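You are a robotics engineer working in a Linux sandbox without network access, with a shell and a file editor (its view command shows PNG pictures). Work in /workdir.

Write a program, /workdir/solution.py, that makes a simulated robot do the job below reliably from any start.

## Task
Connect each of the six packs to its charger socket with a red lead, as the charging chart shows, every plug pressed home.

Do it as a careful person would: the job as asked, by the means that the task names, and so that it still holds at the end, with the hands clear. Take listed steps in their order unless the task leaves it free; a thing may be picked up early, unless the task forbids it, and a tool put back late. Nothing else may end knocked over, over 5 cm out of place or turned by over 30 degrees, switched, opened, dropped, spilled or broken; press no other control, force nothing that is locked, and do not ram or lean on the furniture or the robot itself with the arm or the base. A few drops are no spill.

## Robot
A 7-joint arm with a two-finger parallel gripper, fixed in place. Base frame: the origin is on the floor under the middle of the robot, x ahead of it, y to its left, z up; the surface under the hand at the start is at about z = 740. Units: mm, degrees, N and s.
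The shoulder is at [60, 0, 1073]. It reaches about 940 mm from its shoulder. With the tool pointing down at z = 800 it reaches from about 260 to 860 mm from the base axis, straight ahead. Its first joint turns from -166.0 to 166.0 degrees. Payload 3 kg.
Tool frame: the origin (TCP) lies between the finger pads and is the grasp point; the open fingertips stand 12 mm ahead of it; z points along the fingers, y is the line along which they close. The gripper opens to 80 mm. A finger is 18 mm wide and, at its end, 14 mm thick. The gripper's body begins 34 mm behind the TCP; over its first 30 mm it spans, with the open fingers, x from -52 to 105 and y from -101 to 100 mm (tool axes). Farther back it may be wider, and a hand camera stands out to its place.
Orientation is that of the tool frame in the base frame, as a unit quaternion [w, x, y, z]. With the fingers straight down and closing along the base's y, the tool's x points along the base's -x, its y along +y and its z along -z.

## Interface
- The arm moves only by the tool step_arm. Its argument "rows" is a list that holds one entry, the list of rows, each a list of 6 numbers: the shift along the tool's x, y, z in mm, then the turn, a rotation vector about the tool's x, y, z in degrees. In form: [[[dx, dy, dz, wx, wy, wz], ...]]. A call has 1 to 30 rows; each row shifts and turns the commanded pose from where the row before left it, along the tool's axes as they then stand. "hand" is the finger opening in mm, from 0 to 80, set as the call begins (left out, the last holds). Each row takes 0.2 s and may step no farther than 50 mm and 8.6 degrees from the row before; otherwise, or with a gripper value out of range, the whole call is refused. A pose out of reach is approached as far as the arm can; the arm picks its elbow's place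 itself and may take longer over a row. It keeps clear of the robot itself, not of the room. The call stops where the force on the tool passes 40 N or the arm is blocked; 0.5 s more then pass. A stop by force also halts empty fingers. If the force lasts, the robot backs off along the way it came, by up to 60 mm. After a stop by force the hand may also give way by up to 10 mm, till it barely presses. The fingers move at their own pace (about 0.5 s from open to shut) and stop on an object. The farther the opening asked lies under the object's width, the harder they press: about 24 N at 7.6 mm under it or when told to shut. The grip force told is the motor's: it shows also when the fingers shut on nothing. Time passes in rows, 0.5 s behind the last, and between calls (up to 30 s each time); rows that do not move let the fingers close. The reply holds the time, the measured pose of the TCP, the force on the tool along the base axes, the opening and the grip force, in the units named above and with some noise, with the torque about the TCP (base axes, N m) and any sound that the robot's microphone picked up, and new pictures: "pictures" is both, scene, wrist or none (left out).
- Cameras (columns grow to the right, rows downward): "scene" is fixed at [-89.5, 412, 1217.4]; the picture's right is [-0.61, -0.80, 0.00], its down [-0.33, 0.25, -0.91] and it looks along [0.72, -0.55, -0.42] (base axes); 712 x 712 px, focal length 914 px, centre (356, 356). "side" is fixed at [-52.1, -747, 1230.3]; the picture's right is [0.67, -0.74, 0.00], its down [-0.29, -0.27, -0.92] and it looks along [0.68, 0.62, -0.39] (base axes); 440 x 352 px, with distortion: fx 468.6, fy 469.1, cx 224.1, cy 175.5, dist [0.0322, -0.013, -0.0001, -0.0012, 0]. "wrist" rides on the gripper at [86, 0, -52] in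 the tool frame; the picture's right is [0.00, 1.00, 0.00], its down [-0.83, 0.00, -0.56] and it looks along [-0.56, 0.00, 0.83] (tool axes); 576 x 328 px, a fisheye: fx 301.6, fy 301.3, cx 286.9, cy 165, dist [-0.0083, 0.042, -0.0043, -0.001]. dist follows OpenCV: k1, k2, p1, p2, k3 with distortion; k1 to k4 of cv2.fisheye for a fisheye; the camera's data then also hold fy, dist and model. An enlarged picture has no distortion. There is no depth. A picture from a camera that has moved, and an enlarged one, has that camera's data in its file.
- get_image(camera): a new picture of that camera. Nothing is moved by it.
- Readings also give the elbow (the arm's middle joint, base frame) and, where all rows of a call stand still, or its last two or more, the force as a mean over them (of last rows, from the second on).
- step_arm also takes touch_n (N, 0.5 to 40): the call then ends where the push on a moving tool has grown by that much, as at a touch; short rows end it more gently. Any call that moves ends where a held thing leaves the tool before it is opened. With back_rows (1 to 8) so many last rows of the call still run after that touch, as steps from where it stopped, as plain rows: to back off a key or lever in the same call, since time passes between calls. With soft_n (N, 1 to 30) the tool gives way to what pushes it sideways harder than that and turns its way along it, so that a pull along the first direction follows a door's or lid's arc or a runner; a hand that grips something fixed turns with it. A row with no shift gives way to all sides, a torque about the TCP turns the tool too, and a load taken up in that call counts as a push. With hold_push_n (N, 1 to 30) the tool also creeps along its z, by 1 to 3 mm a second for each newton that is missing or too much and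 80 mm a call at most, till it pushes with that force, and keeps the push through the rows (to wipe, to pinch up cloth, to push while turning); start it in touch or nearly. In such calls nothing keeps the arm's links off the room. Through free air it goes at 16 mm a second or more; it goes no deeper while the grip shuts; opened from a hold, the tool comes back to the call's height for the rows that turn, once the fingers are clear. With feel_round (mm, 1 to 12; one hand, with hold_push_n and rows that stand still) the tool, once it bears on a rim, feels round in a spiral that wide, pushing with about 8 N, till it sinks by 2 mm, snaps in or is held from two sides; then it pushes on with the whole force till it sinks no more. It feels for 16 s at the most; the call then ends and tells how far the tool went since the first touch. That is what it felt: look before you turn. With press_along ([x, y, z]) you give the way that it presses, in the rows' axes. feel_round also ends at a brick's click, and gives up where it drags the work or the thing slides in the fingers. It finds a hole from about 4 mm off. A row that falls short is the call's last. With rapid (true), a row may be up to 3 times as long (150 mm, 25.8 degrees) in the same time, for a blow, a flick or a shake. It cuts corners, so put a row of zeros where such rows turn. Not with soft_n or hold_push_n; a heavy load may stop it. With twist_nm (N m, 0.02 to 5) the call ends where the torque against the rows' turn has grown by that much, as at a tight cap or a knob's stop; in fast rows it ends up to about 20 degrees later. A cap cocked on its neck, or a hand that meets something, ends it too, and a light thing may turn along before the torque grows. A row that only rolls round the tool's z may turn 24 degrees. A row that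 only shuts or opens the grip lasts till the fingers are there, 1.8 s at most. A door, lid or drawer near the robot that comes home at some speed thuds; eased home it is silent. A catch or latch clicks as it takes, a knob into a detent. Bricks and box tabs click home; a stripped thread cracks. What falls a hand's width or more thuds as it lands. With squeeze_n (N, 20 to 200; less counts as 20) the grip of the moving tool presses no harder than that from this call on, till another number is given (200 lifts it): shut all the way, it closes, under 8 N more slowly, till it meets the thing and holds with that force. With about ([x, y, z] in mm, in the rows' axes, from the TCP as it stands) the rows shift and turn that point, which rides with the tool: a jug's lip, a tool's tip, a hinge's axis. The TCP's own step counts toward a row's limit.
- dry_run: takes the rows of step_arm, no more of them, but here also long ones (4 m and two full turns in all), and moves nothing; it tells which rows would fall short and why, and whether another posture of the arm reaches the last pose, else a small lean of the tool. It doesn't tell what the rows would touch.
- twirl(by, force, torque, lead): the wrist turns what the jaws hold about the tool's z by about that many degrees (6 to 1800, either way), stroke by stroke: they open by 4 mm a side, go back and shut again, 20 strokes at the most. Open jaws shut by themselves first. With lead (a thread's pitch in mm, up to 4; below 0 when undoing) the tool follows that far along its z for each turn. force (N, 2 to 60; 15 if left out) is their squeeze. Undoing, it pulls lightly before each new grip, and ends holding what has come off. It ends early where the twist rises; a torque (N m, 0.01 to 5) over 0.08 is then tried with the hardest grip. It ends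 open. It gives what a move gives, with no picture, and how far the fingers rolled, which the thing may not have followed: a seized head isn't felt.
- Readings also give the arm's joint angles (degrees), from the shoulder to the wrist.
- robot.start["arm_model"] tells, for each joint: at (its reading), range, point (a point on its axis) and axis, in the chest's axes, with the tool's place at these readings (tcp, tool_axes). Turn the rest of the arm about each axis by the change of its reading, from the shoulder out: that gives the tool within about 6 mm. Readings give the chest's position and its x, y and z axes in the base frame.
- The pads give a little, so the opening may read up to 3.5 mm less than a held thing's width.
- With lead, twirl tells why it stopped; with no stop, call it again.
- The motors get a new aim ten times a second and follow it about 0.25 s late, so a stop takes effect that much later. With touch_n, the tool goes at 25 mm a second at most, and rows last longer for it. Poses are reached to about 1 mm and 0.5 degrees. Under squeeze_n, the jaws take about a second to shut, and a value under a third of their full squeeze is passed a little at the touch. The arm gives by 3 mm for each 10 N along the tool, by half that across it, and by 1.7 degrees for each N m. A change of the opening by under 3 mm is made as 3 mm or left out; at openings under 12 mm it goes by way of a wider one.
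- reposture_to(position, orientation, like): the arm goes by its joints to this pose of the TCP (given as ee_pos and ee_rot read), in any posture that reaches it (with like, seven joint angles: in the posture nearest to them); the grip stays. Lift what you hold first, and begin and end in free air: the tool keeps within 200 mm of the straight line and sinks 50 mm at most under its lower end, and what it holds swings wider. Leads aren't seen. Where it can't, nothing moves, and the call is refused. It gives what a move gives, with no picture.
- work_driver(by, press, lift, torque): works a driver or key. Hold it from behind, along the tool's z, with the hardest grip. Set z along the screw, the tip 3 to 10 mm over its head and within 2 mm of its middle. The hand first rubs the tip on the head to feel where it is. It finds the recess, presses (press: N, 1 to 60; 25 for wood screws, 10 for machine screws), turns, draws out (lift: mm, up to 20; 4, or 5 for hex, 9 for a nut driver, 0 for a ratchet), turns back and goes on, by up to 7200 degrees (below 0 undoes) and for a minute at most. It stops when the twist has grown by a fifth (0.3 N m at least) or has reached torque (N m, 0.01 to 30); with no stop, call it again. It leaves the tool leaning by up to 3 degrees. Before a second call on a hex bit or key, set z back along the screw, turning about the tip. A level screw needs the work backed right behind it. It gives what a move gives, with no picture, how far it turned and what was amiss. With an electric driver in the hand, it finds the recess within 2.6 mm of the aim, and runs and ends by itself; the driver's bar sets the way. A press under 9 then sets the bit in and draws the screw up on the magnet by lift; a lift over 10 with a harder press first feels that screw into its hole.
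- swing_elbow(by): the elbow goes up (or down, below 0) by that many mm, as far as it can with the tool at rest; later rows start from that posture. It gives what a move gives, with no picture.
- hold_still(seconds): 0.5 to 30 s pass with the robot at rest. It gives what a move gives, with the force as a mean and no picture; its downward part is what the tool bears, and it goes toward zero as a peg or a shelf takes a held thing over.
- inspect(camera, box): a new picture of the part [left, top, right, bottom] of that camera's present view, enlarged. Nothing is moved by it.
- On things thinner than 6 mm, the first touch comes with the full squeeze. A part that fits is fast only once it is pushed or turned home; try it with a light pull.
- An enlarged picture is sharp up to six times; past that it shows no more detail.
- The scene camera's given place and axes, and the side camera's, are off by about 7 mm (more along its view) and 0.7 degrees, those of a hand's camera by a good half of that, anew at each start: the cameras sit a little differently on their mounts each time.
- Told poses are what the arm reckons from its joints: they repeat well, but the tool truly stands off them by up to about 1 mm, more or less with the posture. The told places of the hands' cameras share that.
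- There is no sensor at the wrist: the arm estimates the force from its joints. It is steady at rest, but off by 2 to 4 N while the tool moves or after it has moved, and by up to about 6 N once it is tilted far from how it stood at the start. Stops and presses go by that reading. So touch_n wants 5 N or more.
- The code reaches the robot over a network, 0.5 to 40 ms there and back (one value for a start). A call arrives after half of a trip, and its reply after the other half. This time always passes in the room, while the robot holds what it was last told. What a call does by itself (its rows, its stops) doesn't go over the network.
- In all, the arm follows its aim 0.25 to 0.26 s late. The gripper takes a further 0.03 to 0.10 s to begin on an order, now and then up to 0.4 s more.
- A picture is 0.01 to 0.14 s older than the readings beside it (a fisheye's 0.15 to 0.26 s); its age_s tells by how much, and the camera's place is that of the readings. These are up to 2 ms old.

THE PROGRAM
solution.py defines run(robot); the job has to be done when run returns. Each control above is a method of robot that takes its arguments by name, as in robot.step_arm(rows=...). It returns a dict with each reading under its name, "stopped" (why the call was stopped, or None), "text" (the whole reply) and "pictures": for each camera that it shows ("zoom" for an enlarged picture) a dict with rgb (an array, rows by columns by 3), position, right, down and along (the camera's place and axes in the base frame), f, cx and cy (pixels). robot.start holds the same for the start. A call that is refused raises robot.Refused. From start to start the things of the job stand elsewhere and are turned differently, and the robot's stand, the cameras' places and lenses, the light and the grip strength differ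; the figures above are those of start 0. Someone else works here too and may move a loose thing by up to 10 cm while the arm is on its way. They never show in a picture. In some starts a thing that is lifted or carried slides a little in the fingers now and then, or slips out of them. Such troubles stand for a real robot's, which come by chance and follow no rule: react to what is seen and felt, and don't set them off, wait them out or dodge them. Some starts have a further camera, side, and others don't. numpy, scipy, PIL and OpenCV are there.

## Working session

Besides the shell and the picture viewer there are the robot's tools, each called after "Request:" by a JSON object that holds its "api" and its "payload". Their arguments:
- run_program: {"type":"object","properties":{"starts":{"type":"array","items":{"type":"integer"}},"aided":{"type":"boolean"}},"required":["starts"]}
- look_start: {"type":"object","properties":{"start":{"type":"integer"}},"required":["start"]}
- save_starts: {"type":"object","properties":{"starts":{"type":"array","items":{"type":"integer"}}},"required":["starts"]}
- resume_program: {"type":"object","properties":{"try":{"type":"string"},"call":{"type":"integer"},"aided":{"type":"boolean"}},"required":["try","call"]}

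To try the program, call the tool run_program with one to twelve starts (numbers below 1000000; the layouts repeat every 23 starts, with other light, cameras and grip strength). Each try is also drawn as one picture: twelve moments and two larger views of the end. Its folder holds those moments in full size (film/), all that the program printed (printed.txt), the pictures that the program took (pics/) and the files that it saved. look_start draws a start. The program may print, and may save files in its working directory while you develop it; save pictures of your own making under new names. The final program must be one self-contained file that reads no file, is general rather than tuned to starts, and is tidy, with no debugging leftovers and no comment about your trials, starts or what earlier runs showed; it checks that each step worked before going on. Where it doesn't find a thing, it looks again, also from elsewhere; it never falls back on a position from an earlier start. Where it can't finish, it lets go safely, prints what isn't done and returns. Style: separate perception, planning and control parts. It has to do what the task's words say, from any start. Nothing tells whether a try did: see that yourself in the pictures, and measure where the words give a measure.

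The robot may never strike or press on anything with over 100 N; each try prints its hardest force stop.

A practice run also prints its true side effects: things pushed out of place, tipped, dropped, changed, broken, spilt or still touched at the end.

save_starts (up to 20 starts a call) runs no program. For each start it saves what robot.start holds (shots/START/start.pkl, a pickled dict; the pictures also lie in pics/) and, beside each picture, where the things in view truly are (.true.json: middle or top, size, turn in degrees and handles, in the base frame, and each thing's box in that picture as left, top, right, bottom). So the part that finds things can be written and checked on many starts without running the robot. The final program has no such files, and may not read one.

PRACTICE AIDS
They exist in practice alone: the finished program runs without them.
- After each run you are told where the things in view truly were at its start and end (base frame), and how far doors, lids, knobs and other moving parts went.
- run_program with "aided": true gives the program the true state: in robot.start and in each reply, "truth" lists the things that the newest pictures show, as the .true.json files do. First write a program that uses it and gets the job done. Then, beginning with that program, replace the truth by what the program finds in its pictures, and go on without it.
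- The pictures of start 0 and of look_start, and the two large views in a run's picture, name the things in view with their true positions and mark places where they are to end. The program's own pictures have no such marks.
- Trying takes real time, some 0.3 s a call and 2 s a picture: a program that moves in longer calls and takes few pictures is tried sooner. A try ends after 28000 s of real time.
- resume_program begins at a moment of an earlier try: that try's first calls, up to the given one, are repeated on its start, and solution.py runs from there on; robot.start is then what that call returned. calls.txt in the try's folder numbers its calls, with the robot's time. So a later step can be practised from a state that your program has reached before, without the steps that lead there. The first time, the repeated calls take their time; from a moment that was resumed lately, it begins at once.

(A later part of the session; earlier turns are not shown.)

```bash
cd /workdir; cat src/b_view.py src/c_station.py src/d_plugs.py
```

```text
# ---------------------------------------------------------------------------
# Perception: pictures
# ---------------------------------------------------------------------------

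@dataclass
class View:
    """An enlarged picture of the hand camera, with the tool's pose as it was taken."""
    rgb: np.ndarray
    tool: Frame
    told: Frame
    focal: float
    centre: np.ndarray
    mount: np.ndarray

    def camera(self, mount=None):
        """The camera's pose, put right by the measured error of its mount."""
        mount = self.mount if mount is None else mount
        return self.tool.carry(Frame(self.told.origin + mount[:3], turn(mount[3:]) @ self.told.axes))

    def project(self, points, mount=None):
        local = self.camera(mount).inward(points)
        return local[..., :2] / np.maximum(local[..., 2:], 1.0) * self.focal + self.centre

    def rays(self, pixels):
        flat = (np.asarray(pixels, float) - self.centre) / self.focal
        return np.concatenate([flat, np.ones_like(flat[..., :1])], -1) @ self.camera().axes.T

    def at_height(self, pixels, z):
        eye, rays = self.camera().origin, self.rays(pixels)
        return eye + rays * (z - eye[2]) / np.minimum(rays[..., 2:], -1e-3)

    def shows(self, pixels, margin=0):
        size = np.array(self.rgb.shape[1::-1])
        return ((pixels >= margin) & (pixels <= size - 1 - margin)).all(-1)

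    def colours(self, points):
        return sample(self.rgb, self.project(points))


def sample(image, pixels):
    """The image's values at pixel positions of any shape; zero outside it."""
    flat = np.asarray(pixels, np.float32).reshape(-1, 2)
    padded = np.zeros((-(-len(flat) // 1024) * 1024, 2), np.float32)
    padded[:len(flat)] = flat
    values = cv2.remap(image, padded.reshape(-1, 1024, 2), None, cv2.INTER_LINEAR)
    return values.reshape((-1,) + image.shape[2:])[:len(flat)].reshape(
        np.shape(pixels)[:-1] + image.shape[2:])


def ramp(values, low, high):
    return np.clip((values - low) / (high - low), 0, 1)


def white_balance(rgb):
    """Gains that make the table, which fills most of an overview, grey."""
    pixels = rgb.reshape(-1, 3).astype(np.float32)
    top = pixels.max(1)
    grey = pixels[(top > 70) & (top < 245) & (top - pixels.min(1) < 0.25 * top)]
    if len(grey) < 1000:
        return np.ones(3, np.float32)
    return np.median(grey.mean(1, keepdims=True) / grey, axis=0).astype(np.float32)


def hue_saturation(rgb):
    hsv = cv2.cvtColor(np.asarray(rgb, np.float32).reshape(-1, 1, 3), cv2.COLOR_RGB2HSV)
    hsv = hsv.reshape(np.shape(rgb))
    return (hsv[..., 0] + 60) % 360 - 60, hsv[..., 1] * hsv[..., 2] / (hsv[..., 2] + 8)


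def yellowness(rgb):
    hue, saturation = hue_saturation(rgb)
    return (ramp(hue, 20, 29) * ramp(hue, 58, 50) * ramp(saturation, 0.25, 0.5)).astype(np.float32)


def redness(rgb):
    hue, saturation = hue_saturation(rgb)
    return (ramp(hue, -25, -15) * ramp(hue, 22, 15) * ramp(saturation, 0.25, 0.5)).astype(np.float32)


def black_out(view, shapes):
    """Blacken the yellow where convex shapes, each given by its corners, show in a view."""
    mask = np.zeros(view.rgb.shape[:2], np.uint8)
    for corners in shapes:
        cv2.fillConvexPoly(mask, cv2.convexHull(view.project(corners).round().astype(np.int32)), 1)
    view.rgb[(mask > 0) & ndimage.binary_dilation(yellowness(view.rgb) > 0.15)] = 0


def blobs(mask, least):
    """The pixels (column, row) of each connected part of a mask."""
    labels, _ = ndimage.label(mask)
    found = []
    for number, window in enumerate(ndimage.find_objects(labels), 1):
        rows, columns = np.nonzero(labels[window] == number)
        if len(rows) >= least:
            found.append(np.stack([columns + window[1].start, rows + window[0].start], 1).astype(float))
    return found


# ---------------------------------------------------------------------------
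# Perception: the sockets
# ---------------------------------------------------------------------------

def find_station(view, table):
    """The station's frame, from the two rows of yellow socket frames; None if not in view."""
    marks = np.array([part.mean(0) for part in blobs(yellowness(view.rgb) > 0.4, 25)])
    if len(marks) < 8:
        return None
    on_packs = view.at_height(marks, table + PACK_TOP)[:, :2]
    on_charger = view.at_height(marks, table + CHARGER_TOP)[:, :2]
    sockets = nominal_sockets()
    best, best_score = None, 7.0
    for a, b in itertools.permutations(on_charger, 2):
        span = np.linalg.norm(a - b)
        steps = round(span / PITCH)
        heading = heading_of(a - b) - 90
        if not 2 <= steps <= 5 or abs(span / steps - PITCH) > 3 or towards(heading)[:2] @ unit(a + b) < 0:
            continue
        axes = turn([0, 0, heading])
        for first in range(6, 12 - steps):
            middle = axes @ (sockets[first] + sockets[first + steps]) / 2
            frame = Frame(vec(*((a + b) / 2 - middle[:2]), table), axes)
            expected = frame.outward(sockets)[:, None, :2]
            misses = np.r_[np.linalg.norm(expected[:6] - on_packs, axis=2).min(1),
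                           np.linalg.norm(expected[6:] - on_charger, axis=2).min(1)]
            score = np.clip(1 - (misses / 12) ** 2, 0, 1).sum()
            if score > best_score:
                best, best_score = frame, score
    return best


def measure_socket(view, place, axes, reach):
    """The pixel of a socket's middle, from the edges of its rim; None if they are not clear."""
    grid = np.arange(-140, 141) / 10
    points = place + grid[:, None, None] * axes[:, 0] + grid[None, :, None] * axes[:, 1]
    if not view.shows(view.project(points[::280, ::280])).all():
        return None
    colours = view.colours(points)
    warm = colours[..., 0] - colours[..., 2]
    profiles = warm[:, abs(grid) < 2.5].mean(1), warm[abs(grid) < 5].mean(0)
    middle = []
    for profile, size in zip(profiles, SOCKET_RIM):
        slope = ndimage.gaussian_filter1d(profile, 3, order=1)
        apart = round(size * 5)
        shifts = np.nonzero(abs(grid) <= reach)[0]
        centre = shifts[np.argmax(np.minimum(-slope[shifts - apart], slope[shifts + apart]))]
        edges = []
        for side in (-1, 1):
            window = slice(centre + side * apart - 10, centre + side * apart + 11)
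            weight = np.clip(side * slope[window], 0, None) ** 2
            if weight.max() < 1:
                return None
            edges.append(weight @ grid[window] / weight.sum())
        if abs(edges[1] - edges[0] - size) > 0.7:
            return None
        middle.append(np.mean(edges))
    return view.project(place + axes[:, :2] @ middle)


def calibrate(views, station):
    """Fit the station's frame, the rows' places in it and the error of the camera's mount."""
    def unpack(x):
        frame = station.carry(level_frame(*x[6:10]))
        sockets = nominal_sockets()
        middle = sockets[6:].mean(0)
        sockets[6:] = level_frame(*(middle + x[10:13]), x[13]).outward(sockets[6:] - middle)
        return x[:6], frame, sockets

    def misses(x, seen):
        mount, frame, sockets = unpack(x)
        places = frame.outward(sockets)
        out = [x[:3] / 30, x[3:6] / 3, x[10:14] / 3]
        for view, numbers, pixels in seen:
            distance = np.linalg.norm(places[numbers] - view.camera().origin, axis=1, keepdims=True)
            out.append(((view.project(places[numbers], mount) - pixels) * distance / view.focal).ravel())
        return np.concatenate(out)

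    x = np.r_[views[0].mount, np.zeros(8)]
    for reach in (4.5, 4.5, 3, 1.5):
        mount, frame, sockets = unpack(x)
        seen = []
        for view in views:
            view.mount = mount
            found = {k: measure_socket(view, place, frame.axes, reach)
                     for k, place in enumerate(frame.outward(sockets))}
            numbers = [k for k in found if found[k] is not None]
            if numbers:
                seen.append((view, numbers, np.array([found[k] for k in numbers])))
        if not seen:
            return None
        fit = least_squares(misses, x, args=(seen,), loss="soft_l1", f_scale=0.3)
        x = fit.x
    if sum(len(numbers) >= 3 for _, numbers, _ in seen) < len(views) - 1 or np.median(abs(fit.fun)) > 0.5:
        return None
    return unpack(x)



# ---------------------------------------------------------------------------
# Perception: the plugs
# ---------------------------------------------------------------------------

def part_corners(back, front, width, thickness, chamfer, radius):
    y, z = width / 2 - radius, thickness / 2 - radius
    section = [(-y, z), (y - chamfer, z), (y, z - chamfer)]
    return np.array([(x, across, side * up) for x in (back + radius, front - radius)
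                     for across, up in section for side in (-1, 1)])


PLUG_CORNERS = np.array([part_corners(*part) for part in PLUG_PARTS])
NO_ROLL = [0, 1, 2, 4, 5]


def plug_frame(middle, heading, pitch=0.0, roll=0.0):
    """The frame of a plug whose nose dips by the pitch."""
    axes = turn([0, 0, heading]) @ turn([0, pitch, 0]) @ turn([roll, 0, 0])
    return Frame(middle + axes[:, 0] * PLUG_LENGTH / 2, axes)


def along_plug(plug, behind_tip):
    return plug.origin - np.multiply.outer(behind_tip, plug.axes[:, 0])


def middle_of(plug):
    return along_plug(plug, PLUG_LENGTH / 2)


@dataclass
class Outline:
    """The edge of a yellow patch.  Where it is hidden, something may lie in front of the plug."""
    view: View
    pixels: np.ndarray
    hidden: np.ndarray
    patch: np.ndarray
    spacing: float

    def near(self, plug, within):
        """The part of the outline that lies near a plug's silhouette."""
        keep = self.misses(plug) < within
        return Outline(self.view, self.pixels[keep], self.hidden[keep], self.patch, self.spacing)

    def misses(self, plug):
        """How far each pixel of the edge lies outside the plug's silhouette, in mm."""
        camera = self.view.camera()
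        local = camera.inward(plug.outward(PLUG_CORNERS))
        corners = local[..., :2] / local[..., 2:]
        edge = (self.pixels - self.view.centre) / self.view.focal
        distances = []
        for part, flat, depth in zip(PLUG_PARTS, corners, local[..., 2].mean(1)):
            hull = flat[cv2.convexHull((flat * 1000).astype(np.float32), returnPoints=False)[:, 0]]
            normals = unit(np.roll(hull, -1, 0) - hull) @ [[0, -1], [1, 0]]
            distances.append((edge @ normals.T - (hull * normals).sum(1)).max(1) * depth - part[5])
        distance = np.min(distances, 0)
        return np.where(self.hidden, np.maximum(distance, 0), distance)

    def boot_seen(self, plug):
        """How well the colours behind a plug fit its black boot and red cable, from 0 to 1."""
        across = np.linspace(-3, 3, 7)[:, None, None] * plug.axes[:, 1]
        colours = self.view.colours(along_plug(plug, np.arange(34.0, 48.0)) + across)
        yellow = np.median(sample(self.view.rgb, self.patch)[:, 0])
        black = ramp(colours[:, :4].max(-1), 0.45 * yellow, 0.3 * yellow)
        return float(np.sort(black, 0)[-3:].mean() + np.sort(redness(colours[:, 7:]), 0)[-2:].mean()) / 2


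def yellow_outlines(view, depth, on_table=True):
    """The outlines of all yellow patches of about a plug's size, at about this distance.

    On the table, patches that only a cable parts count as one."""
    per_mm = view.focal / depth
    rgb = cv2.GaussianBlur(view.rgb, (0, 0), 0.7)
    yellow, red = yellowness(rgb) > 0.3, redness(rgb) > 0.5
    warmth = rgb[..., 0] - rgb[..., 2]

    def disc(radius):
        return cv2.getStructuringElement(cv2.MORPH_ELLIPSE, (2 * int(radius * per_mm + 0.5) + 1,) * 2)

    core = cv2.morphologyEx(yellow.astype(np.uint8), cv2.MORPH_OPEN, disc(0.9))
    if on_table:
        gaps = cv2.morphologyEx(core, cv2.MORPH_CLOSE, disc(5)) & cv2.dilate(red.astype(np.uint8), disc(1.5))
        rows, columns = np.nonzero(gaps & ~core)
        off_packs = box_distance(view.at_height(np.stack([columns, rows], 1), PACK_TOP), STATION_BOXES[:1]) > 1
        core[rows[off_packs], columns[off_packs]] = 1
    outlines = []
    for patch in blobs(core, 110 * per_mm ** 2):
        columns, rows = patch.astype(int).T
        near = np.zeros(yellow.shape, np.uint8)
        near[rows, columns] = 1
        mask = (cv2.dilate(near, disc(1.0)) > 0) & yellow & (warmth > 0.45 * np.median(warmth[rows, columns]))
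        contours = cv2.findContours(mask.astype(np.uint8), cv2.RETR_EXTERNAL, cv2.CHAIN_APPROX_NONE)[0]
        contours = [contour[:, 0] for contour in contours if len(contour) > 12 * per_mm]
        if not contours:
            continue
        every = int(0.7 * per_mm) + 1
        pixels = np.concatenate(contours).astype(float)[::every]
        smooth = cv2.GaussianBlur(mask.astype(np.float32), (0, 0), 1.5)
        outward = -unit(np.stack([sample(smooth, pixels + step) - sample(smooth, pixels - step)
                                  for step in np.eye(2)], 1))
        beyond = sample(rgb, pixels + outward * (1.5 + 0.8 * per_mm))
        hidden = (redness(beyond) > 0.3) | (beyond.max(1) < 0.3 * np.median(rgb[rows, columns, 0]))
        outlines.append(Outline(view, pixels + 0.5 * outward, hidden, patch, every / per_mm))
    return outlines


def fit_plug(outlines, guess, free, extra=None):
    """Move a plug along and about its own axes (0 to 5) till it fills the outlines.

    Returns the plug and its mean miss.  extra gives further misses for a plug."""
    pivot = vec(-PLUG_LENGTH / 2, 0, 0)

    def moved(x):
        change = np.zeros(6)
        change[free] = x
        axes = turn(change[3:] * 4)
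        return guess.carry(Frame(change[:3] + pivot - axes @ pivot, axes))

    def misses(x):
        plug = moved(x)
        return np.concatenate([outline.misses(plug) for outline in outlines] + ([extra(plug)] if extra else []))

    x = np.zeros(len(free))
    for scale in (2.0, 0.3):
        for _ in range(8):
            now = misses(x)
            slopes = np.stack([(misses(x + 0.02 * step) - now) / 0.02 for step in np.eye(len(x))], 1)
            weighted = slopes.T / (1 + (now / scale) ** 2)
            change = np.linalg.solve(weighted @ slopes + 0.05 * np.eye(len(x)), -weighted @ now)
            x += change / max(1, abs(change).max() / 4)
            if abs(change).max() < 0.03 * scale:
                break
    seen = np.concatenate([~outline.hidden for outline in outlines])
    final = np.minimum(abs(misses(x)[:len(seen)]), 2)
    return moved(x), float(final.sum() / max(seen.sum(), 1)) + (seen.mean() < 0.25)


def fit_lying(outline):
    """The plug, lying flat on the table, that fits an outline best, and its miss."""
    points = outline.view.at_height(outline.patch, PLUG_THICKNESS / 2)
    axis = np.linalg.eigh(np.cov(points.T))[1][:, -1]
    fits = [fit_plug([outline], plug_frame(points.mean(0), heading_of(side * axis)), [0, 1, 5]) for side in (-1, 1)]
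    return min(fits, key=lambda fit: fit[1] - 0.5 * outline.boot_seen(fit[0]))


def pitch_of(plug):
    return float(np.degrees(np.arcsin(-plug.axes[2, 0])))


def lowest_point(plug):
    return plug.outward(PLUG_CORNERS)[..., 2].min() - 1.0


def fit_anyhow(outlines, middle=None):
    """The plug, in any attitude, that fits outlines from one or more views, and its miss.

    Without a rough middle the plug is taken to touch the table."""
    def rate(plug, miss):
        return miss - 0.5 * np.mean([outline.boot_seen(plug) for outline in outlines])

    def on_table(plug):
        return [lowest_point(plug)] * 10

    guesses = []
    for heading, pitch, roll in itertools.product(range(0, 360, 30), (0, 35, 65), (0, 60, 120)):
        place = middle
        if middle is None:
            height = -lowest_point(plug_frame(np.zeros(3), heading, pitch, roll))
            place = outlines[0].view.at_height(outlines[0].patch.mean(0), height)
        plug = plug_frame(place, heading, pitch, roll)
        guesses.append((rate(plug, np.mean([abs(outline.misses(plug)).mean() for outline in outlines]) / 3), plug))
    guesses.sort(key=lambda guess: guess[0])
    fits = [fit_plug(outlines, plug, list(range(6)), on_table if middle is None else None) for _, plug in guesses[:8]]
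    best = min(fits, key=lambda fit: rate(*fit))
    flipped = best[0].carry(Frame(np.zeros(3), turn([180, 0, 0])))
    other = fit_plug(outlines, flipped, list(range(6)), on_table if middle is None else None)
    return min(best, other, key=lambda fit: rate(*fit))


def meeting_point(outlines):
    """Where the lines of sight to the patches come closest together."""
    rays = [unit(outline.view.rays(outline.patch.mean(0))) for outline in outlines]
    across = [np.eye(3) - np.outer(ray, ray) for ray in rays]
    return np.linalg.solve(sum(across), sum(a @ o.view.camera().origin for a, o in zip(across, outlines)))


def outline_at(view, place, within, on_table=True):
    """The outline that lies nearest to a point as the view shows it, or None."""
    depth = view.camera().inward(place)[2]
    pixel = view.project(place)
    outlines = [(np.linalg.norm(outline.patch.mean(0) - pixel) * depth / view.focal, outline)
                for outline in yellow_outlines(view, depth, on_table)]
    off, nearest = min(outlines, key=lambda pair: pair[0], default=(np.inf, None))
    return nearest if off < within else None


def held_frame(grip, dip, roll):
    """A plug in the tool's frame, gripped at a point, its nose dipping from x towards z."""
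    axes = turn([0, -dip, 0]) @ turn([180 + roll, 0, 0])
    return Frame(grip + GRIP_BEHIND_TIP * axes[:, 0], axes)


def dip_of(held):
    return float(np.degrees(np.arctan2(held.axes[2, 0], held.axes[0, 0])))


def sharpened(view, pixels, plug):
    """An outline of these points near a plug's edge, moved to where the colours of its two sides mix evenly."""
    def outline(points):
        return Outline(view, points, np.zeros(len(points), bool), points, 0.0)

    outward = unit(np.stack([outline(pixels + step).misses(plug) - outline(pixels).misses(plug) for step in np.eye(2)], 1))
    profiles = sample(view.rgb, pixels[:, None] + np.arange(-6, 6.5, 0.5)[:, None] * outward[:, None])
    inside, outside = profiles[:, :4].mean(1), profiles[:, -4:].mean(1)
    contrast = inside - outside
    share = ((profiles - outside[:, None]) * contrast[:, None]).sum(2) / ((contrast ** 2).sum(1, keepdims=True) + 1)
    return outline(pixels + outward * (share.clip(0, 1).sum(1, keepdims=True) * 0.5 - 6.25))


def reach_of(held):
    """How far a held plug stands out beyond the TCP."""
    return held.outward(PLUG_CORNERS[0])[:, 2].max() + PLUG_PARTS[0][5]


def across_width(held):
    return abs(held.axes[1, 1]) > 0.5


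def fit_roughly(outline, plug, free, extra):
    """Fit a plug to the part of an outline that lies near it; None if there is none."""
    for within in (7.0, 1.2):
        part = outline.near(plug, within)
        if len(part.pixels) < 20:
            return None
        plug = fit_plug([part], plug, free, extra)[0]
    return plug


def fit_upright(outline, plug, extra):
    """Fit a held plug by its front half and by its boot, as its rear face mirrors the hand."""
    view = outline.view
    line = view.project(along_plug(plug, np.arange(22.0, 42.0, 0.1)) + [BOOT_RADIUS, 0, 0])
    red = sample(cv2.blur(view.rgb[..., 0], (9, 3)), line)
    black = red < 0.5 * np.median(red[:30])

    def boot(plug):
        base = along_plug(plug, PLUG_LENGTH) + BOOT_RADIUS * unit(np.cross([0, 1, 0], plug.axes[:, 0]))
        return [(view.project(base)[1] - line[np.argmax(black), 1]) / 10] * 6 + extra(plug)

    for within in (4.0, 1.0):
        part = outline.near(plug, within)
        front = part.pixels[(part.pixels[:, 1] < view.project(along_plug(plug, 13.0) + [4, 0, 0])[1]) & ~part.hidden]
        if len(front) < 15 or not black.any():
            return None
        plug = fit_plug([sharpened(view, front, plug)], plug, NO_ROLL, boot)[0]
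    return plug


def fit_held(view, reach=None):
    """The plug between the fingers, in the tool's frame; None if it is not seen well.

    A plug that is gripped across its thickness shows its narrow side, which does not
    tell its distance: for such a plug its reach beyond the TCP has to be given."""
    view = View(view.rgb, level_frame(0, 0, 0, 0), view.told, view.focal, view.centre, view.mount)
    outline = outline_at(view, vec(0, 0, 13), 25, on_table=False)
    if outline is None:
        return None

    def felt(plug):
        return [] if reach is None else [(reach_of(plug) - reach) / 4] * 30

    def fitting(plug):
        if plug is None or abs(plug.origin[1]) > 3 or (reach is not None and dip_of(plug) < 25):
            return 0.0
        return (abs(outline.misses(plug)[~outline.hidden]) < 0.35).sum() * outline.spacing

    rolls = (0, 180) if reach is None else (90, 270)
    plugs = [fit_roughly(outline, held_frame(vec(-4, 0, 7), dip, roll), NO_ROLL, felt)
             for dip in (15, 40, 65) for roll in rolls]
    guesses = [fit_roughly(outline, held_frame(vec(-6, 0, 7), 90, roll), [0, 1, 2], felt) for roll in rolls]
    upright = [fit_upright(outline, plug, felt) for plug in guesses + [max(plugs, key=fitting)] if plug is not None]
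    upright = max((plug for plug in upright if plug is not None and dip_of(plug) > 68), key=fitting, default=None)
    best = max(plugs, key=fitting)
    if fitting(upright) > max(30, 0.75 * fitting(best)):
        return Frame(upright.origin + [0.7, 0, 0], upright.axes)
    if fitting(best) < 35:
        return None
    part = outline.near(best, 0.8)
    first, last = view.project(along_plug(best, vec(17, 31)))[:, 1]
    shaded = (part.pixels[:, 1] > first) & (part.pixels[:, 1] < last)
    return fit_plug([sharpened(view, part.pixels[~shaded & ~part.hidden], best)], best, NO_ROLL, felt)[0]
```

```bash
cd /workdir; cat src/e_chart.py src/f_cables.py; cat dev/hook.py dev/build.sh dev/e.py dev/log.sh dev/show2.py dev/lib.py dev/t_a.py dev/front.py; ls runs | tail -8; ls runs/045_start3 | head
```

```text
# ---------------------------------------------------------------------------
# Perception: the chart
# ---------------------------------------------------------------------------

def chart_colours(view):
    """The colours of the chart's swatches for the sockets 1 to 6; None if they are not all seen.

    The swatches stand in a row, and a red line leads from each up to its number."""
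    rgb = cv2.GaussianBlur(view.rgb, (0, 0), 1.0)
    red = 1 - rgb[..., 1] / (rgb[..., 0] + 5)
    coloured = ndimage.binary_opening(hue_saturation(rgb)[1] > 0.35, iterations=4)
    marks = np.array([part.mean(0) for part in blobs(coloured, 300)]).reshape(-1, 2)
    marks = marks[view.at_height(marks, CHARGER_TOP)[:, 0] > CHARGER_BACK]
    leftward = view.camera().axes[1, :2]
    best, best_score = None, 9.0
    for a, b in itertools.permutations(marks, 2):
        for steps in range(3, 6):
            step = (b - a) / steps
            pitch = np.linalg.norm(step)
            if step @ leftward > -0.8 * pitch:
                continue
            upward = vec(step[1], -step[0])
            line = (np.linspace(-0.3, 0.3, 25)[:, None, None] * step + np.linspace(0.7, 1.0, 6)[:, None] * upward)
            for first in range(6 - steps):
                slots = a + (np.arange(6) - first)[:, None] * step
                misses = np.linalg.norm(slots[:, None] - marks, axis=2).min(1) / pitch
                lines = sample(red, slots[:, None, None] + line).mean(2).max(1)
                score = ramp(misses, 0.4, 0.15).sum() + ramp(lines, 0.1, 0.25).sum()
                if score > best_score and view.shows(slots, pitch / 3).all():
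                    best, best_score = slots, score
    return None if best is None else sample(cv2.GaussianBlur(rgb, (0, 0), 2.0), best)


def pack_colours(view):
    """The colours of the packs from the left, taken beside their sockets."""
    beside = np.array([(x, y, 0) for x in (-8, 0, 8) for y in (-16, -13, 13, 16)])
    return np.median(view.colours(nominal_sockets()[:6, None] + beside), axis=1)


def match_colours(packs, swatches):
    """For each pack the number (from 0) of the swatch of its colour; None if that is not clear."""
    def tint(colours):
        hue, saturation = hue_saturation(colours)
        return ramp(saturation, 0.12, 0.3) * np.exp(1j * np.radians(hue))

    apart = abs(tint(packs)[:, None] - tint(swatches))
    chosen = linear_sum_assignment(apart)[1]
    return chosen.tolist() if apart[range(6), chosen].max() < 0.5 else None


# ---------------------------------------------------------------------------
# Perception: the leads
# ---------------------------------------------------------------------------

def behind_station(view, points):
    """Whether the lines of sight to these points meet the station."""
    pixels = view.project(points)
    return np.any([box_distance(view.at_height(pixels, z), STATION_BOXES) < 2 for z in (4, 12, 20, 33, 51)], axis=0)


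def resting_place(view, pixel):
    """Where a plug that shows at a pixel is, if it rests on the table or on the station."""
    points = view.at_height(pixel, np.arange(71.0, 4.0, -2.0)[:, None])
    on_station = box_distance(points, STATION_BOXES[:5]) < PLUG_THICKNESS / 2
    return points[np.argmax(on_station) if on_station.any() else -1]


def loose_plugs(view):
    """The plugs that are in no socket, as well as one view tells."""
    plugs = []
    for outline in yellow_outlines(view, view.camera().origin[2]):
        place = resting_place(view, outline.patch.mean(0))
        if place[0] > WORK_REACH[0] or abs(place[1]) > WORK_REACH[1]:
            continue
        if place[2] > PLUG_THICKNESS:
            plug, miss = fit_anyhow([outline], place)
        else:
            plug, miss = fit_lying(outline)
            if miss > 0.45 or outline.boot_seen(plug) < 0.65:
                standing, its_miss = fit_anyhow([outline])
                if standing.axes[2, 0] < -0.25 and its_miss < 0.7 * miss:
                    plug, miss = standing, its_miss
        if miss < 0.9 and outline.boot_seen(plug) > 0.6:
            plugs.append(plug)
    return plugs


def cable_stretches(view):
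    """Middles and headings of nearly straight stretches of the cables that lie on the table."""
    xs, ys = np.arange(-WORK_REACH[0], WORK_REACH[0]), np.arange(-WORK_REACH[1], WORK_REACH[1])
    grid = np.stack(np.broadcast_arrays(xs[:, None], ys, CABLE_RADIUS), -1)
    red = redness(view.colours(grid)) > 0.5
    for patch in blobs(red, 1):
        if np.hypot(*np.ptp(patch, axis=0)) < 60:
            red[tuple(patch.astype(int).T[::-1])] = False
    depth = ndimage.distance_transform_edt(red)
    ridge = (depth >= 1.9) & (depth > ndimage.maximum_filter(depth, 3) - 0.5) & (ndimage.maximum_filter(depth, 13) < 4.2)
    points = grid[ridge]
    points = points[~behind_station(view, points)]
    stretches = []
    for point in points:
        if any(np.linalg.norm(point - taken) < 10 for taken, _ in stretches[-40:]):
            continue
        near = points[np.linalg.norm(points - point, axis=1) < 13]
        if len(near) < 15:
            continue
        spread, axes = np.linalg.eigh(np.cov(near[:, :2].T))
        if spread[1] > 40 and spread[0] < 2.5:
            stretches.append((near.mean(0), heading_of(axes[:, 1])))
    return stretches


def clutter(view, points):
    """The share of these points of the table on which something lies."""
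    colours = view.colours(points)
    dark = colours.max(-1) < 0.4 * np.median(view.rgb[::8, ::8, 1])
    hue, saturation = hue_saturation(colours)
    coloured = saturation > np.where(abs(hue - 210) < 25, 0.55, 0.3)
    return float(np.mean((dark | coloured) & ~behind_station(view, points)))


def bend_of(view, plug):
    """How far the first bend of a lying plug's cable goes to the plug's left."""
    place, heading = along_plug(plug, BOOT_END), heading_of(-plug.axes[:, 0])
    place[2] = CABLE_RADIUS + 1
    for _ in range(9):
        swerves = np.arange(-40, 41, 5)
        ways = np.array([towards(heading + swerve) for swerve in swerves])
        red = redness(view.colours(place + np.arange(3, 14)[:, None, None] * ways)).sum(0)
        heading += swerves[np.argmax(ndimage.uniform_filter1d(red, 3) - abs(swerves) / 100)]
        place = place + 6 * towards(heading)
    return np.cross(plug.axes[:, 0], place - plug.origin)[2]


def cable_between(view, first, second):
    """How long the red line is that joins two plugs in a view, in mm; infinite if none does."""
    ends = np.array([along_plug(plug, BOOT_END + 5) for plug in (first, second)])
    per_mm = view.focal / view.camera().inward(ends)[:, 2].mean()
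    shrink = 1 / (2 * per_mm)
    red = cv2.resize(redness(view.rgb), None, fx=shrink, fy=shrink, interpolation=cv2.INTER_AREA) > 0.25
    red = ndimage.binary_dilation(red)
    rows, columns = np.indices(red.shape)
    reached, goal = (np.hypot(columns - x, rows - y) < 4 for x, y in view.project(ends) * shrink)
    for step in range(int(CABLE_LENGTH * 0.65)):
        reached = ndimage.binary_dilation(reached, ndimage.generate_binary_structure(2, 1 + step % 2)) & red
        if (reached & goal).any():
            return 2.0 * step
    return np.inf

# ---- dev hooks
import pickle, time, sys, traceback
LOG=[];G={}
import builtins
DBG=open('dbg.txt','w',buffering=1)
def show(*a): builtins.print(*a);builtins.print(*a,file=DBG)
def print(*a):
    builtins.print(*a,file=DBG)
    if str(a[0]).startswith(('Pack ','ENDED','Not ')) or G.get('loud'): builtins.print(f"{G['arm'].reply['time_s']:.0f}s",*a)
SCENES=True
np.set_printoptions(precision=1,suppress=True,linewidth=200)
_look=Arm.look
def look(self,size,at=(288,164)):
    v=_look(self,size,at)
    f=sys._getframe(1);tag=f.f_code.co_name
    if tag=='look_at': tag=sys._getframe(2).f_code.co_name
    LOG.append(dict(tag=tag,t=self.reply['time_s'],jpg=cv2.imencode('.png',np.clip(v.rgb,0,255).astype(np.uint8))[1],tool=(v.tool.origin,v.tool.axes),told=(v.told.origin,v.told.axes),f=v.focal,c=v.centre,mount=v.mount.copy(),frame=(self.frame.origin,self.frame.axes),gains=self.gains,opening=self.opening,plugged=sorted(G['site'].plugged) if 'site' in G else []))
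    G['arm']=self
    return v
Arm.look=look
def save(**extra):
    if 'site' in G: extra.update(sockets=G['site'].sockets)
    pickle.dump(dict(log=LOG,**extra),open('log.pkl','wb'))
def descr(p): 
    a=p.axes; return f"{along_plug(p,19)} h{heading_of(a[:,0]):.0f} p{np.degrees(np.arcsin(-a[2,0])):.0f} r{np.degrees(np.arctan2(a[2,1],a[2,2])):.0f}"
def say(*a): print(f"{G['arm'].reply['time_s']:.0f}s",*a)
def aided(arm): return arm.robot.start.get('truth') is not None
def truths(arm):
    if not aided(arm): return []
    return [(arm.frame.inward(t['centre']),t.get('yaw'),t.get('tilt')) for t in arm.robot.get_image(camera='scene').get('truth') or [] if 'plug' in t['name']]
def near(arm,c):
    return ' '.join(f"err{c-p} tilt{t}" for p,y,t in truths(arm) if np.linalg.norm(p-c)<20)
def seats(arm):
    T=truths(arm);out=''
    for k in sorted(G['site'].plugged):
        c=along_plug(G['site'].plug_in(k),19)
        for p,y,t in T:
            if np.linalg.norm(p-c)<20: out+=f" {'pc'[k//6]}{k%6+1}:{(p-c)[2]:.1f}/{t}"
    return out
def scene(arm,tag='scene'):
    if not SCENES: return
    if 'cam' not in G: G['cam']=arm.robot.get_image(camera='scene')['pictures']['scene']
    c=G['cam']
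    P=arm.frame.outward(vec(0,np.clip(arm.tool.origin[1],-150,150)*0.5,60))-c['position']
    u=np.array([P@c['right'],P@c['down']])/(P@c['along'])*c['f']+[c['cx'],c['cy']]
    u=np.clip(u,200,510).astype(int).tolist()
    pic=arm.robot.inspect(camera='scene',box=[u[0]-200,u[1]-200,u[0]+200,u[1]+200])['pictures']['zoom']
    LOG.append(dict(tag=tag,t=arm.reply['time_s'],jpg=cv2.imencode('.png',pic['rgb'])[1]))
def wrap(name,after=None,before=None):
    f=globals()[name]
    def g(*a,**k):
        if before: before(*a,**k)
        try: r=f(*a,**k)
        except Trouble as t:
            if not getattr(t,'seen',0): t.seen=1;say('TROUBLE in',name,t,G['arm'].pose,G['arm'].opening,G['arm'].reply['joint angles'] if 'short' in str(t) else '');scene(G['arm'],'trouble')
            raise
        if after: after(r,*a,**k)
        return r
    globals()[name]=g
def _site(r,arm):
    G['site']=r;print('CAL=',(arm.mount.round(3).tolist(),arm.frame.origin.round(2).tolist(),round(heading_of(arm.frame.axes[:,0]),3),arm.gains.astype(float).round(4).tolist()),r.sockets[6:].mean(0))
wrap('measure_site',_site)
wrap('measure_plug',lambda r,arm,*a:say('plug',descr(r),near(arm,along_plug(r,19))))
def _held(r,arm,reach):
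    tr=''
    if not across_width(r) or G.get('tr'): tr=' '.join(f"TRUE{arm.tool.inward(p)-along_plug(r,19)}t{t}" for p,y,t in truths(arm) if np.linalg.norm(p-arm.tool.origin)<30)
    say(' held',r.origin,tr,f"felt{reach-reach_of(r):.1f}",f"{dip_of(r):.0f}",'W' if across_width(r) else 'T')
wrap('measure_held',_held)
wrap('pick',lambda r,arm,s,g:say('pick',g.pose,'w',arm.opening,f"dz{arm.tool.origin[2]-g.pose[2]:.1f}",arm.reply['gripper_force']))
wrap('press_home',lambda r,arm,m:(say(' pressed',arm.tool.origin-m[:3],arm.pose[3:]-m[3:],arm.sounds),))
wrap('plug_into_pack',lambda r,arm,site,h,k,hd:(say(f'PACK {k+1}',seats(arm)),scene(arm,'pack')))
wrap('plug_into_charger',lambda r,arm,site,h,k,c:(say(f'CHARGER {c-5}',seats(arm),arm.sounds),scene(arm,'charger')))
wrap('unplug',lambda r,arm,*a:(say('UNPLUGGED',arm.sounds,seats(arm)),scene(arm,'unplug')))
for n in ('lay_out','stand_up','take_loose_lead','fetch_lead','measure_again','finish_lead','begin_lead'): wrap(n)
wrap('rake',lambda r,arm,p,e:(say('RAKED',p),scene(arm,'rake')))
MOST_TROUBLES=5
def final_views(arm,site):
    for y,h,t in ((75,180,0),(-75,180,0),(-75,270,5),(75,270,5),(75,95,5),(-75,95,5)):
        look_at(arm,site,vec(48,y,60),250,280,h,t)
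    G['truth']=truths(arm)
_run=run
def run(robot):
    try:
        _run(robot)
        if len(G['site'].plugged)>7 and not G.get('resumed'): final_views(G['arm'],G['site'])
    except Trouble as t: print('ENDED',t)
    finally:
        G['loud']=0
        if 'site' in G: show('END',seats(G['arm']))
        save(truth=G.get('truth'))
def resume(robot,cal,plugged=()):
    mount,origin,heading,gains=cal
    arm=Arm(robot);arm.mount=vec(*mount);arm.work_in(level_frame(*origin,heading));arm.gains=np.array(gains,np.float32)
    site=Site(arm.frame,nominal_sockets());site.plugged=set(plugged);G['resumed']=1;G.update(arm=arm,site=site);return arm,site
#!/bin/bash
# build.sh test.py  -> dev build; build.sh -> final
cd /workdir
if [ -z "$1" ]; then cat src/*.py > solution.py; else cat src/*.py dev/hook.py "$@" > solution.py; fi
python3 -m py_compile solution.py
import re
def sub(f,a,b):
    s=open(f).read(); assert s.count(a)==1,(f,a,s.count(a)); open(f,'w').write(s.replace(a,b))
def cut(f,name):
    s=open(f).read(); m=re.search(r'^def '+name+r'\(.*?(?=^def |^class |^@|^# ---|\Z)',s,re.S|re.M); assert m,name
    open(f,'w').write(s[:m.start()]+s[m.end():])
def put(f,name,text):
    s=open(f).read(); m=re.search(r'^def '+name+r'\(.*?(?=^def |^class |^@|^# ---|\Z)',s,re.S|re.M); assert m,name
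    open(f,'w').write(s[:m.start()]+text.strip('\n')+('\n\n\n' if m.end()<len(s) else '\n')+s[m.end():])
#!/bin/bash
# log.sh run [from_s [to_s]] : compact dbg log
grep -v -e pressed -e CAL -e '^Not yet' /workdir/runs/$1/dbg.txt | awk -v a=${2:-0} -v b=${3:-99999} '{if ($1 ~ /^[0-9]+s$/) t=$1+0} t>=a && t<=b' | sed -e 's/  */ /g' -e 's/ err\[[^]]*\]//' -e 's/ tilt[0-9]*//' -e 's/\([0-9]\)\.[0-9]*\([] ]\)/\1\2/g' -e 's/\[ /[/g' -e "s/ \['snap'\]//" -e 's/ [pc][1-6]:[-0-9.]*\/[0-3]\b//g' -e 's/ dz.*//' | cut -c1-190 | awk '/held/{printf "%s", " d" $(NF-1) ($NF=="T"?"T":""); next} /peck/{printf "%s", " pk"; next} /PACK|CHARGER| pick/{printf "%s", " | " $0; next} {printf "\n%s", $0}'; echo
"""show2.py cols W run:tags:idx,idx ... : montage over several runs"""
exec(open('/workdir/dev/lib.py').read())
import os
if os.path.exists('/workdir/v/a.png'): os.remove('/workdir/v/a.png')
ims=[]
for spec in sys.argv[3:]:
    run,tags,*idx=spec.split(':')
    L=[l for l in load(run)['log'] if l['tag'] in tags.split(',') or tags=='all']
    if idx and idx[0].startswith('t'): L=[min(L,key=lambda l:abs(l['t']-float(t))) for t in idx[0][1:].split(',')]
    elif idx: L=[L[int(k)] for k in idx[0].split(',')]
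    for l in L:
        im=bgr(l['rgb']);cv2.putText(im,f"{run.split('start')[-1]} {l['tag']} {l['t']:.0f}",(3,28),0,1,(255,0,0),2);ims.append(im)
mont(ims,'/workdir/v/a.png',int(sys.argv[1]),int(sys.argv[2]))
import glob,pickle,sys,json
exec(''.join(open(f).read() for f in sorted(glob.glob('/workdir/src/*.py'))))
np.set_printoptions(precision=2,suppress=True,linewidth=170)
sys.path.insert(0,'/workdir/dev')
from mont import mont
def mkview(l): return View(l['rgb'].astype(np.float32),Frame(*l['tool']),Frame(*l['told']),l['f'],l['c'],l['mount'])
class Lazy(dict):
    def __missing__(self,k):
        if k=='rgb': return cv2.imdecode(self['jpg'],1)
        raise KeyError(k)
def load(run):
    D=pickle.load(open(glob.glob(f'/workdir/runs/{run}*')[0]+'/log.pkl','rb')) if '_' not in run else pickle.load(open(f'/workdir/runs/{run}/log.pkl','rb'))
    if isinstance(D,dict): D['log']=[Lazy(l) for l in D['log']]
    return D
def bgr(v): return np.ascontiguousarray(np.clip(v.rgb if hasattr(v,'rgb') else v,0,255).astype(np.uint8)[...,::-1])
def oldviews(run,tag=None,mount=np.zeros(6)):
    out=[]
    for l in load(run):
        if l['cam']!='wrist' or l['box'] is None or (tag is not None and l['tag']!=tag): continue
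        p=l['pic'];T=Frame(l['p'],l['R']);A=Rotation.from_matrix(np.array([p[k] for k in('right','down','along')]).T).as_matrix()
        out.append(View(p['rgb'].astype(np.float32),T,T.relative(Frame(p['position'],A)),p['f'],vec(p['cx'],p['cy']),mount))
    return out
SURVEY={k:(f'013_start{k}' if k==1 else f'014_start{k}' if k<12 else f'015_start{k}') for k in range(23)}
def ortho(v,x0,x1,y0,y1,z=4,res=1.0):
    xs=np.arange(x1,x0,-res);ys=np.arange(y1,y0,-res)
    P=np.stack(np.broadcast_arrays(xs[:,None],ys[None,:],z*1.0),-1)
    return v.colours(P)
def draw(im,v,plug,c=(0,255,0)):
    for part in PLUG_CORNERS:
        h=cv2.convexHull((v.project(plug.outward(part))*16).astype(np.int32)); cv2.polylines(im,[h],True,c,1,cv2.LINE_AA,4)
def descr(p): 
    a=p.axes; return f"{along_plug(p,19)} h{heading_of(a[:,0]):.1f} pitch{np.degrees(np.arcsin(-a[2,0])):.1f} roll{np.degrees(np.arctan2(a[2,1],a[2,2])):.1f}"
def site_of(l):
    s=Site(Frame(*l['frame']),nominal_sockets());s.plugged=set(l['plugged']);return s
def blacked(l):
    v=mkview(l);black_out(v,site_of(l).yellow_parts());return v
def _run(robot):
    arm,site=resume(robot,([0.404, 3.505, -4.428, 0.285, 0.46, -0.217], [362.39, 442.48, 740.93], 44.86, [0.9928, 0.9885, 1.0201]),(2,10))
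    G['loud']=1
    t=time.time()
    for x,y in ((-141,76),(-141,0),(-141,-80),(-141,150),(-110,76),(-110,150),(-110,-150),(-85,76)):
        show(x,y,[h*arm.can(pose_at((x,y,60),h,15),pose_at((x,y,30),h,-33),pose_at((x,y,30),h,0),pose_at((x,y,60),h,15)) for h in (90,105,120,135,150,165,180,210,240,270)])
    show(time.time()-t,arm.stay(1),arm.reply['time_s'])
"""front.py run:t,t ... : ortho views of the front area with found plugs"""
exec(open('/workdir/dev/lib.py').read())
ims=[]
for spec in sys.argv[1:]:
    run,ts=spec.split(':');L=[l for l in load(run)['log'] if l['tag']=='take_loose_lead']
    for t in ts.split(','):
        l=min(L,key=lambda l:abs(l['t']-float(t)));v=blacked(l)
        im=bgr(ortho(v,-260,0,-220,220));s=''
        for p in [p for p in loose_plugs(v) if p.origin[0]<-30]:
            c=middle_of(p);cv2.circle(im,(int(220-p.origin[1]),int(-p.origin[0])),4,(255,0,0),2)
            s+=f" | {c[:2].round()} h{heading_of(p.axes[:,0]):.0f} p{pitch_of(p):.0f} b{bend_of(v,p):.0f}"
        print(run,round(l['t']),s)
        cv2.putText(im,f"{run.split('start')[1]} {l['t']:.0f}",(3,250),0,.7,(255,0,0),2);ims.append(im)
mont(ims,'/workdir/v/a.png',4,380)
044_start3
045_start14
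045_start16
045_start3
045_start9
046_start16
047_start14
048_start16
calls.txt
dbg.txt
film
film.png
log.pkl
pics
printed.txt
solution.py
```

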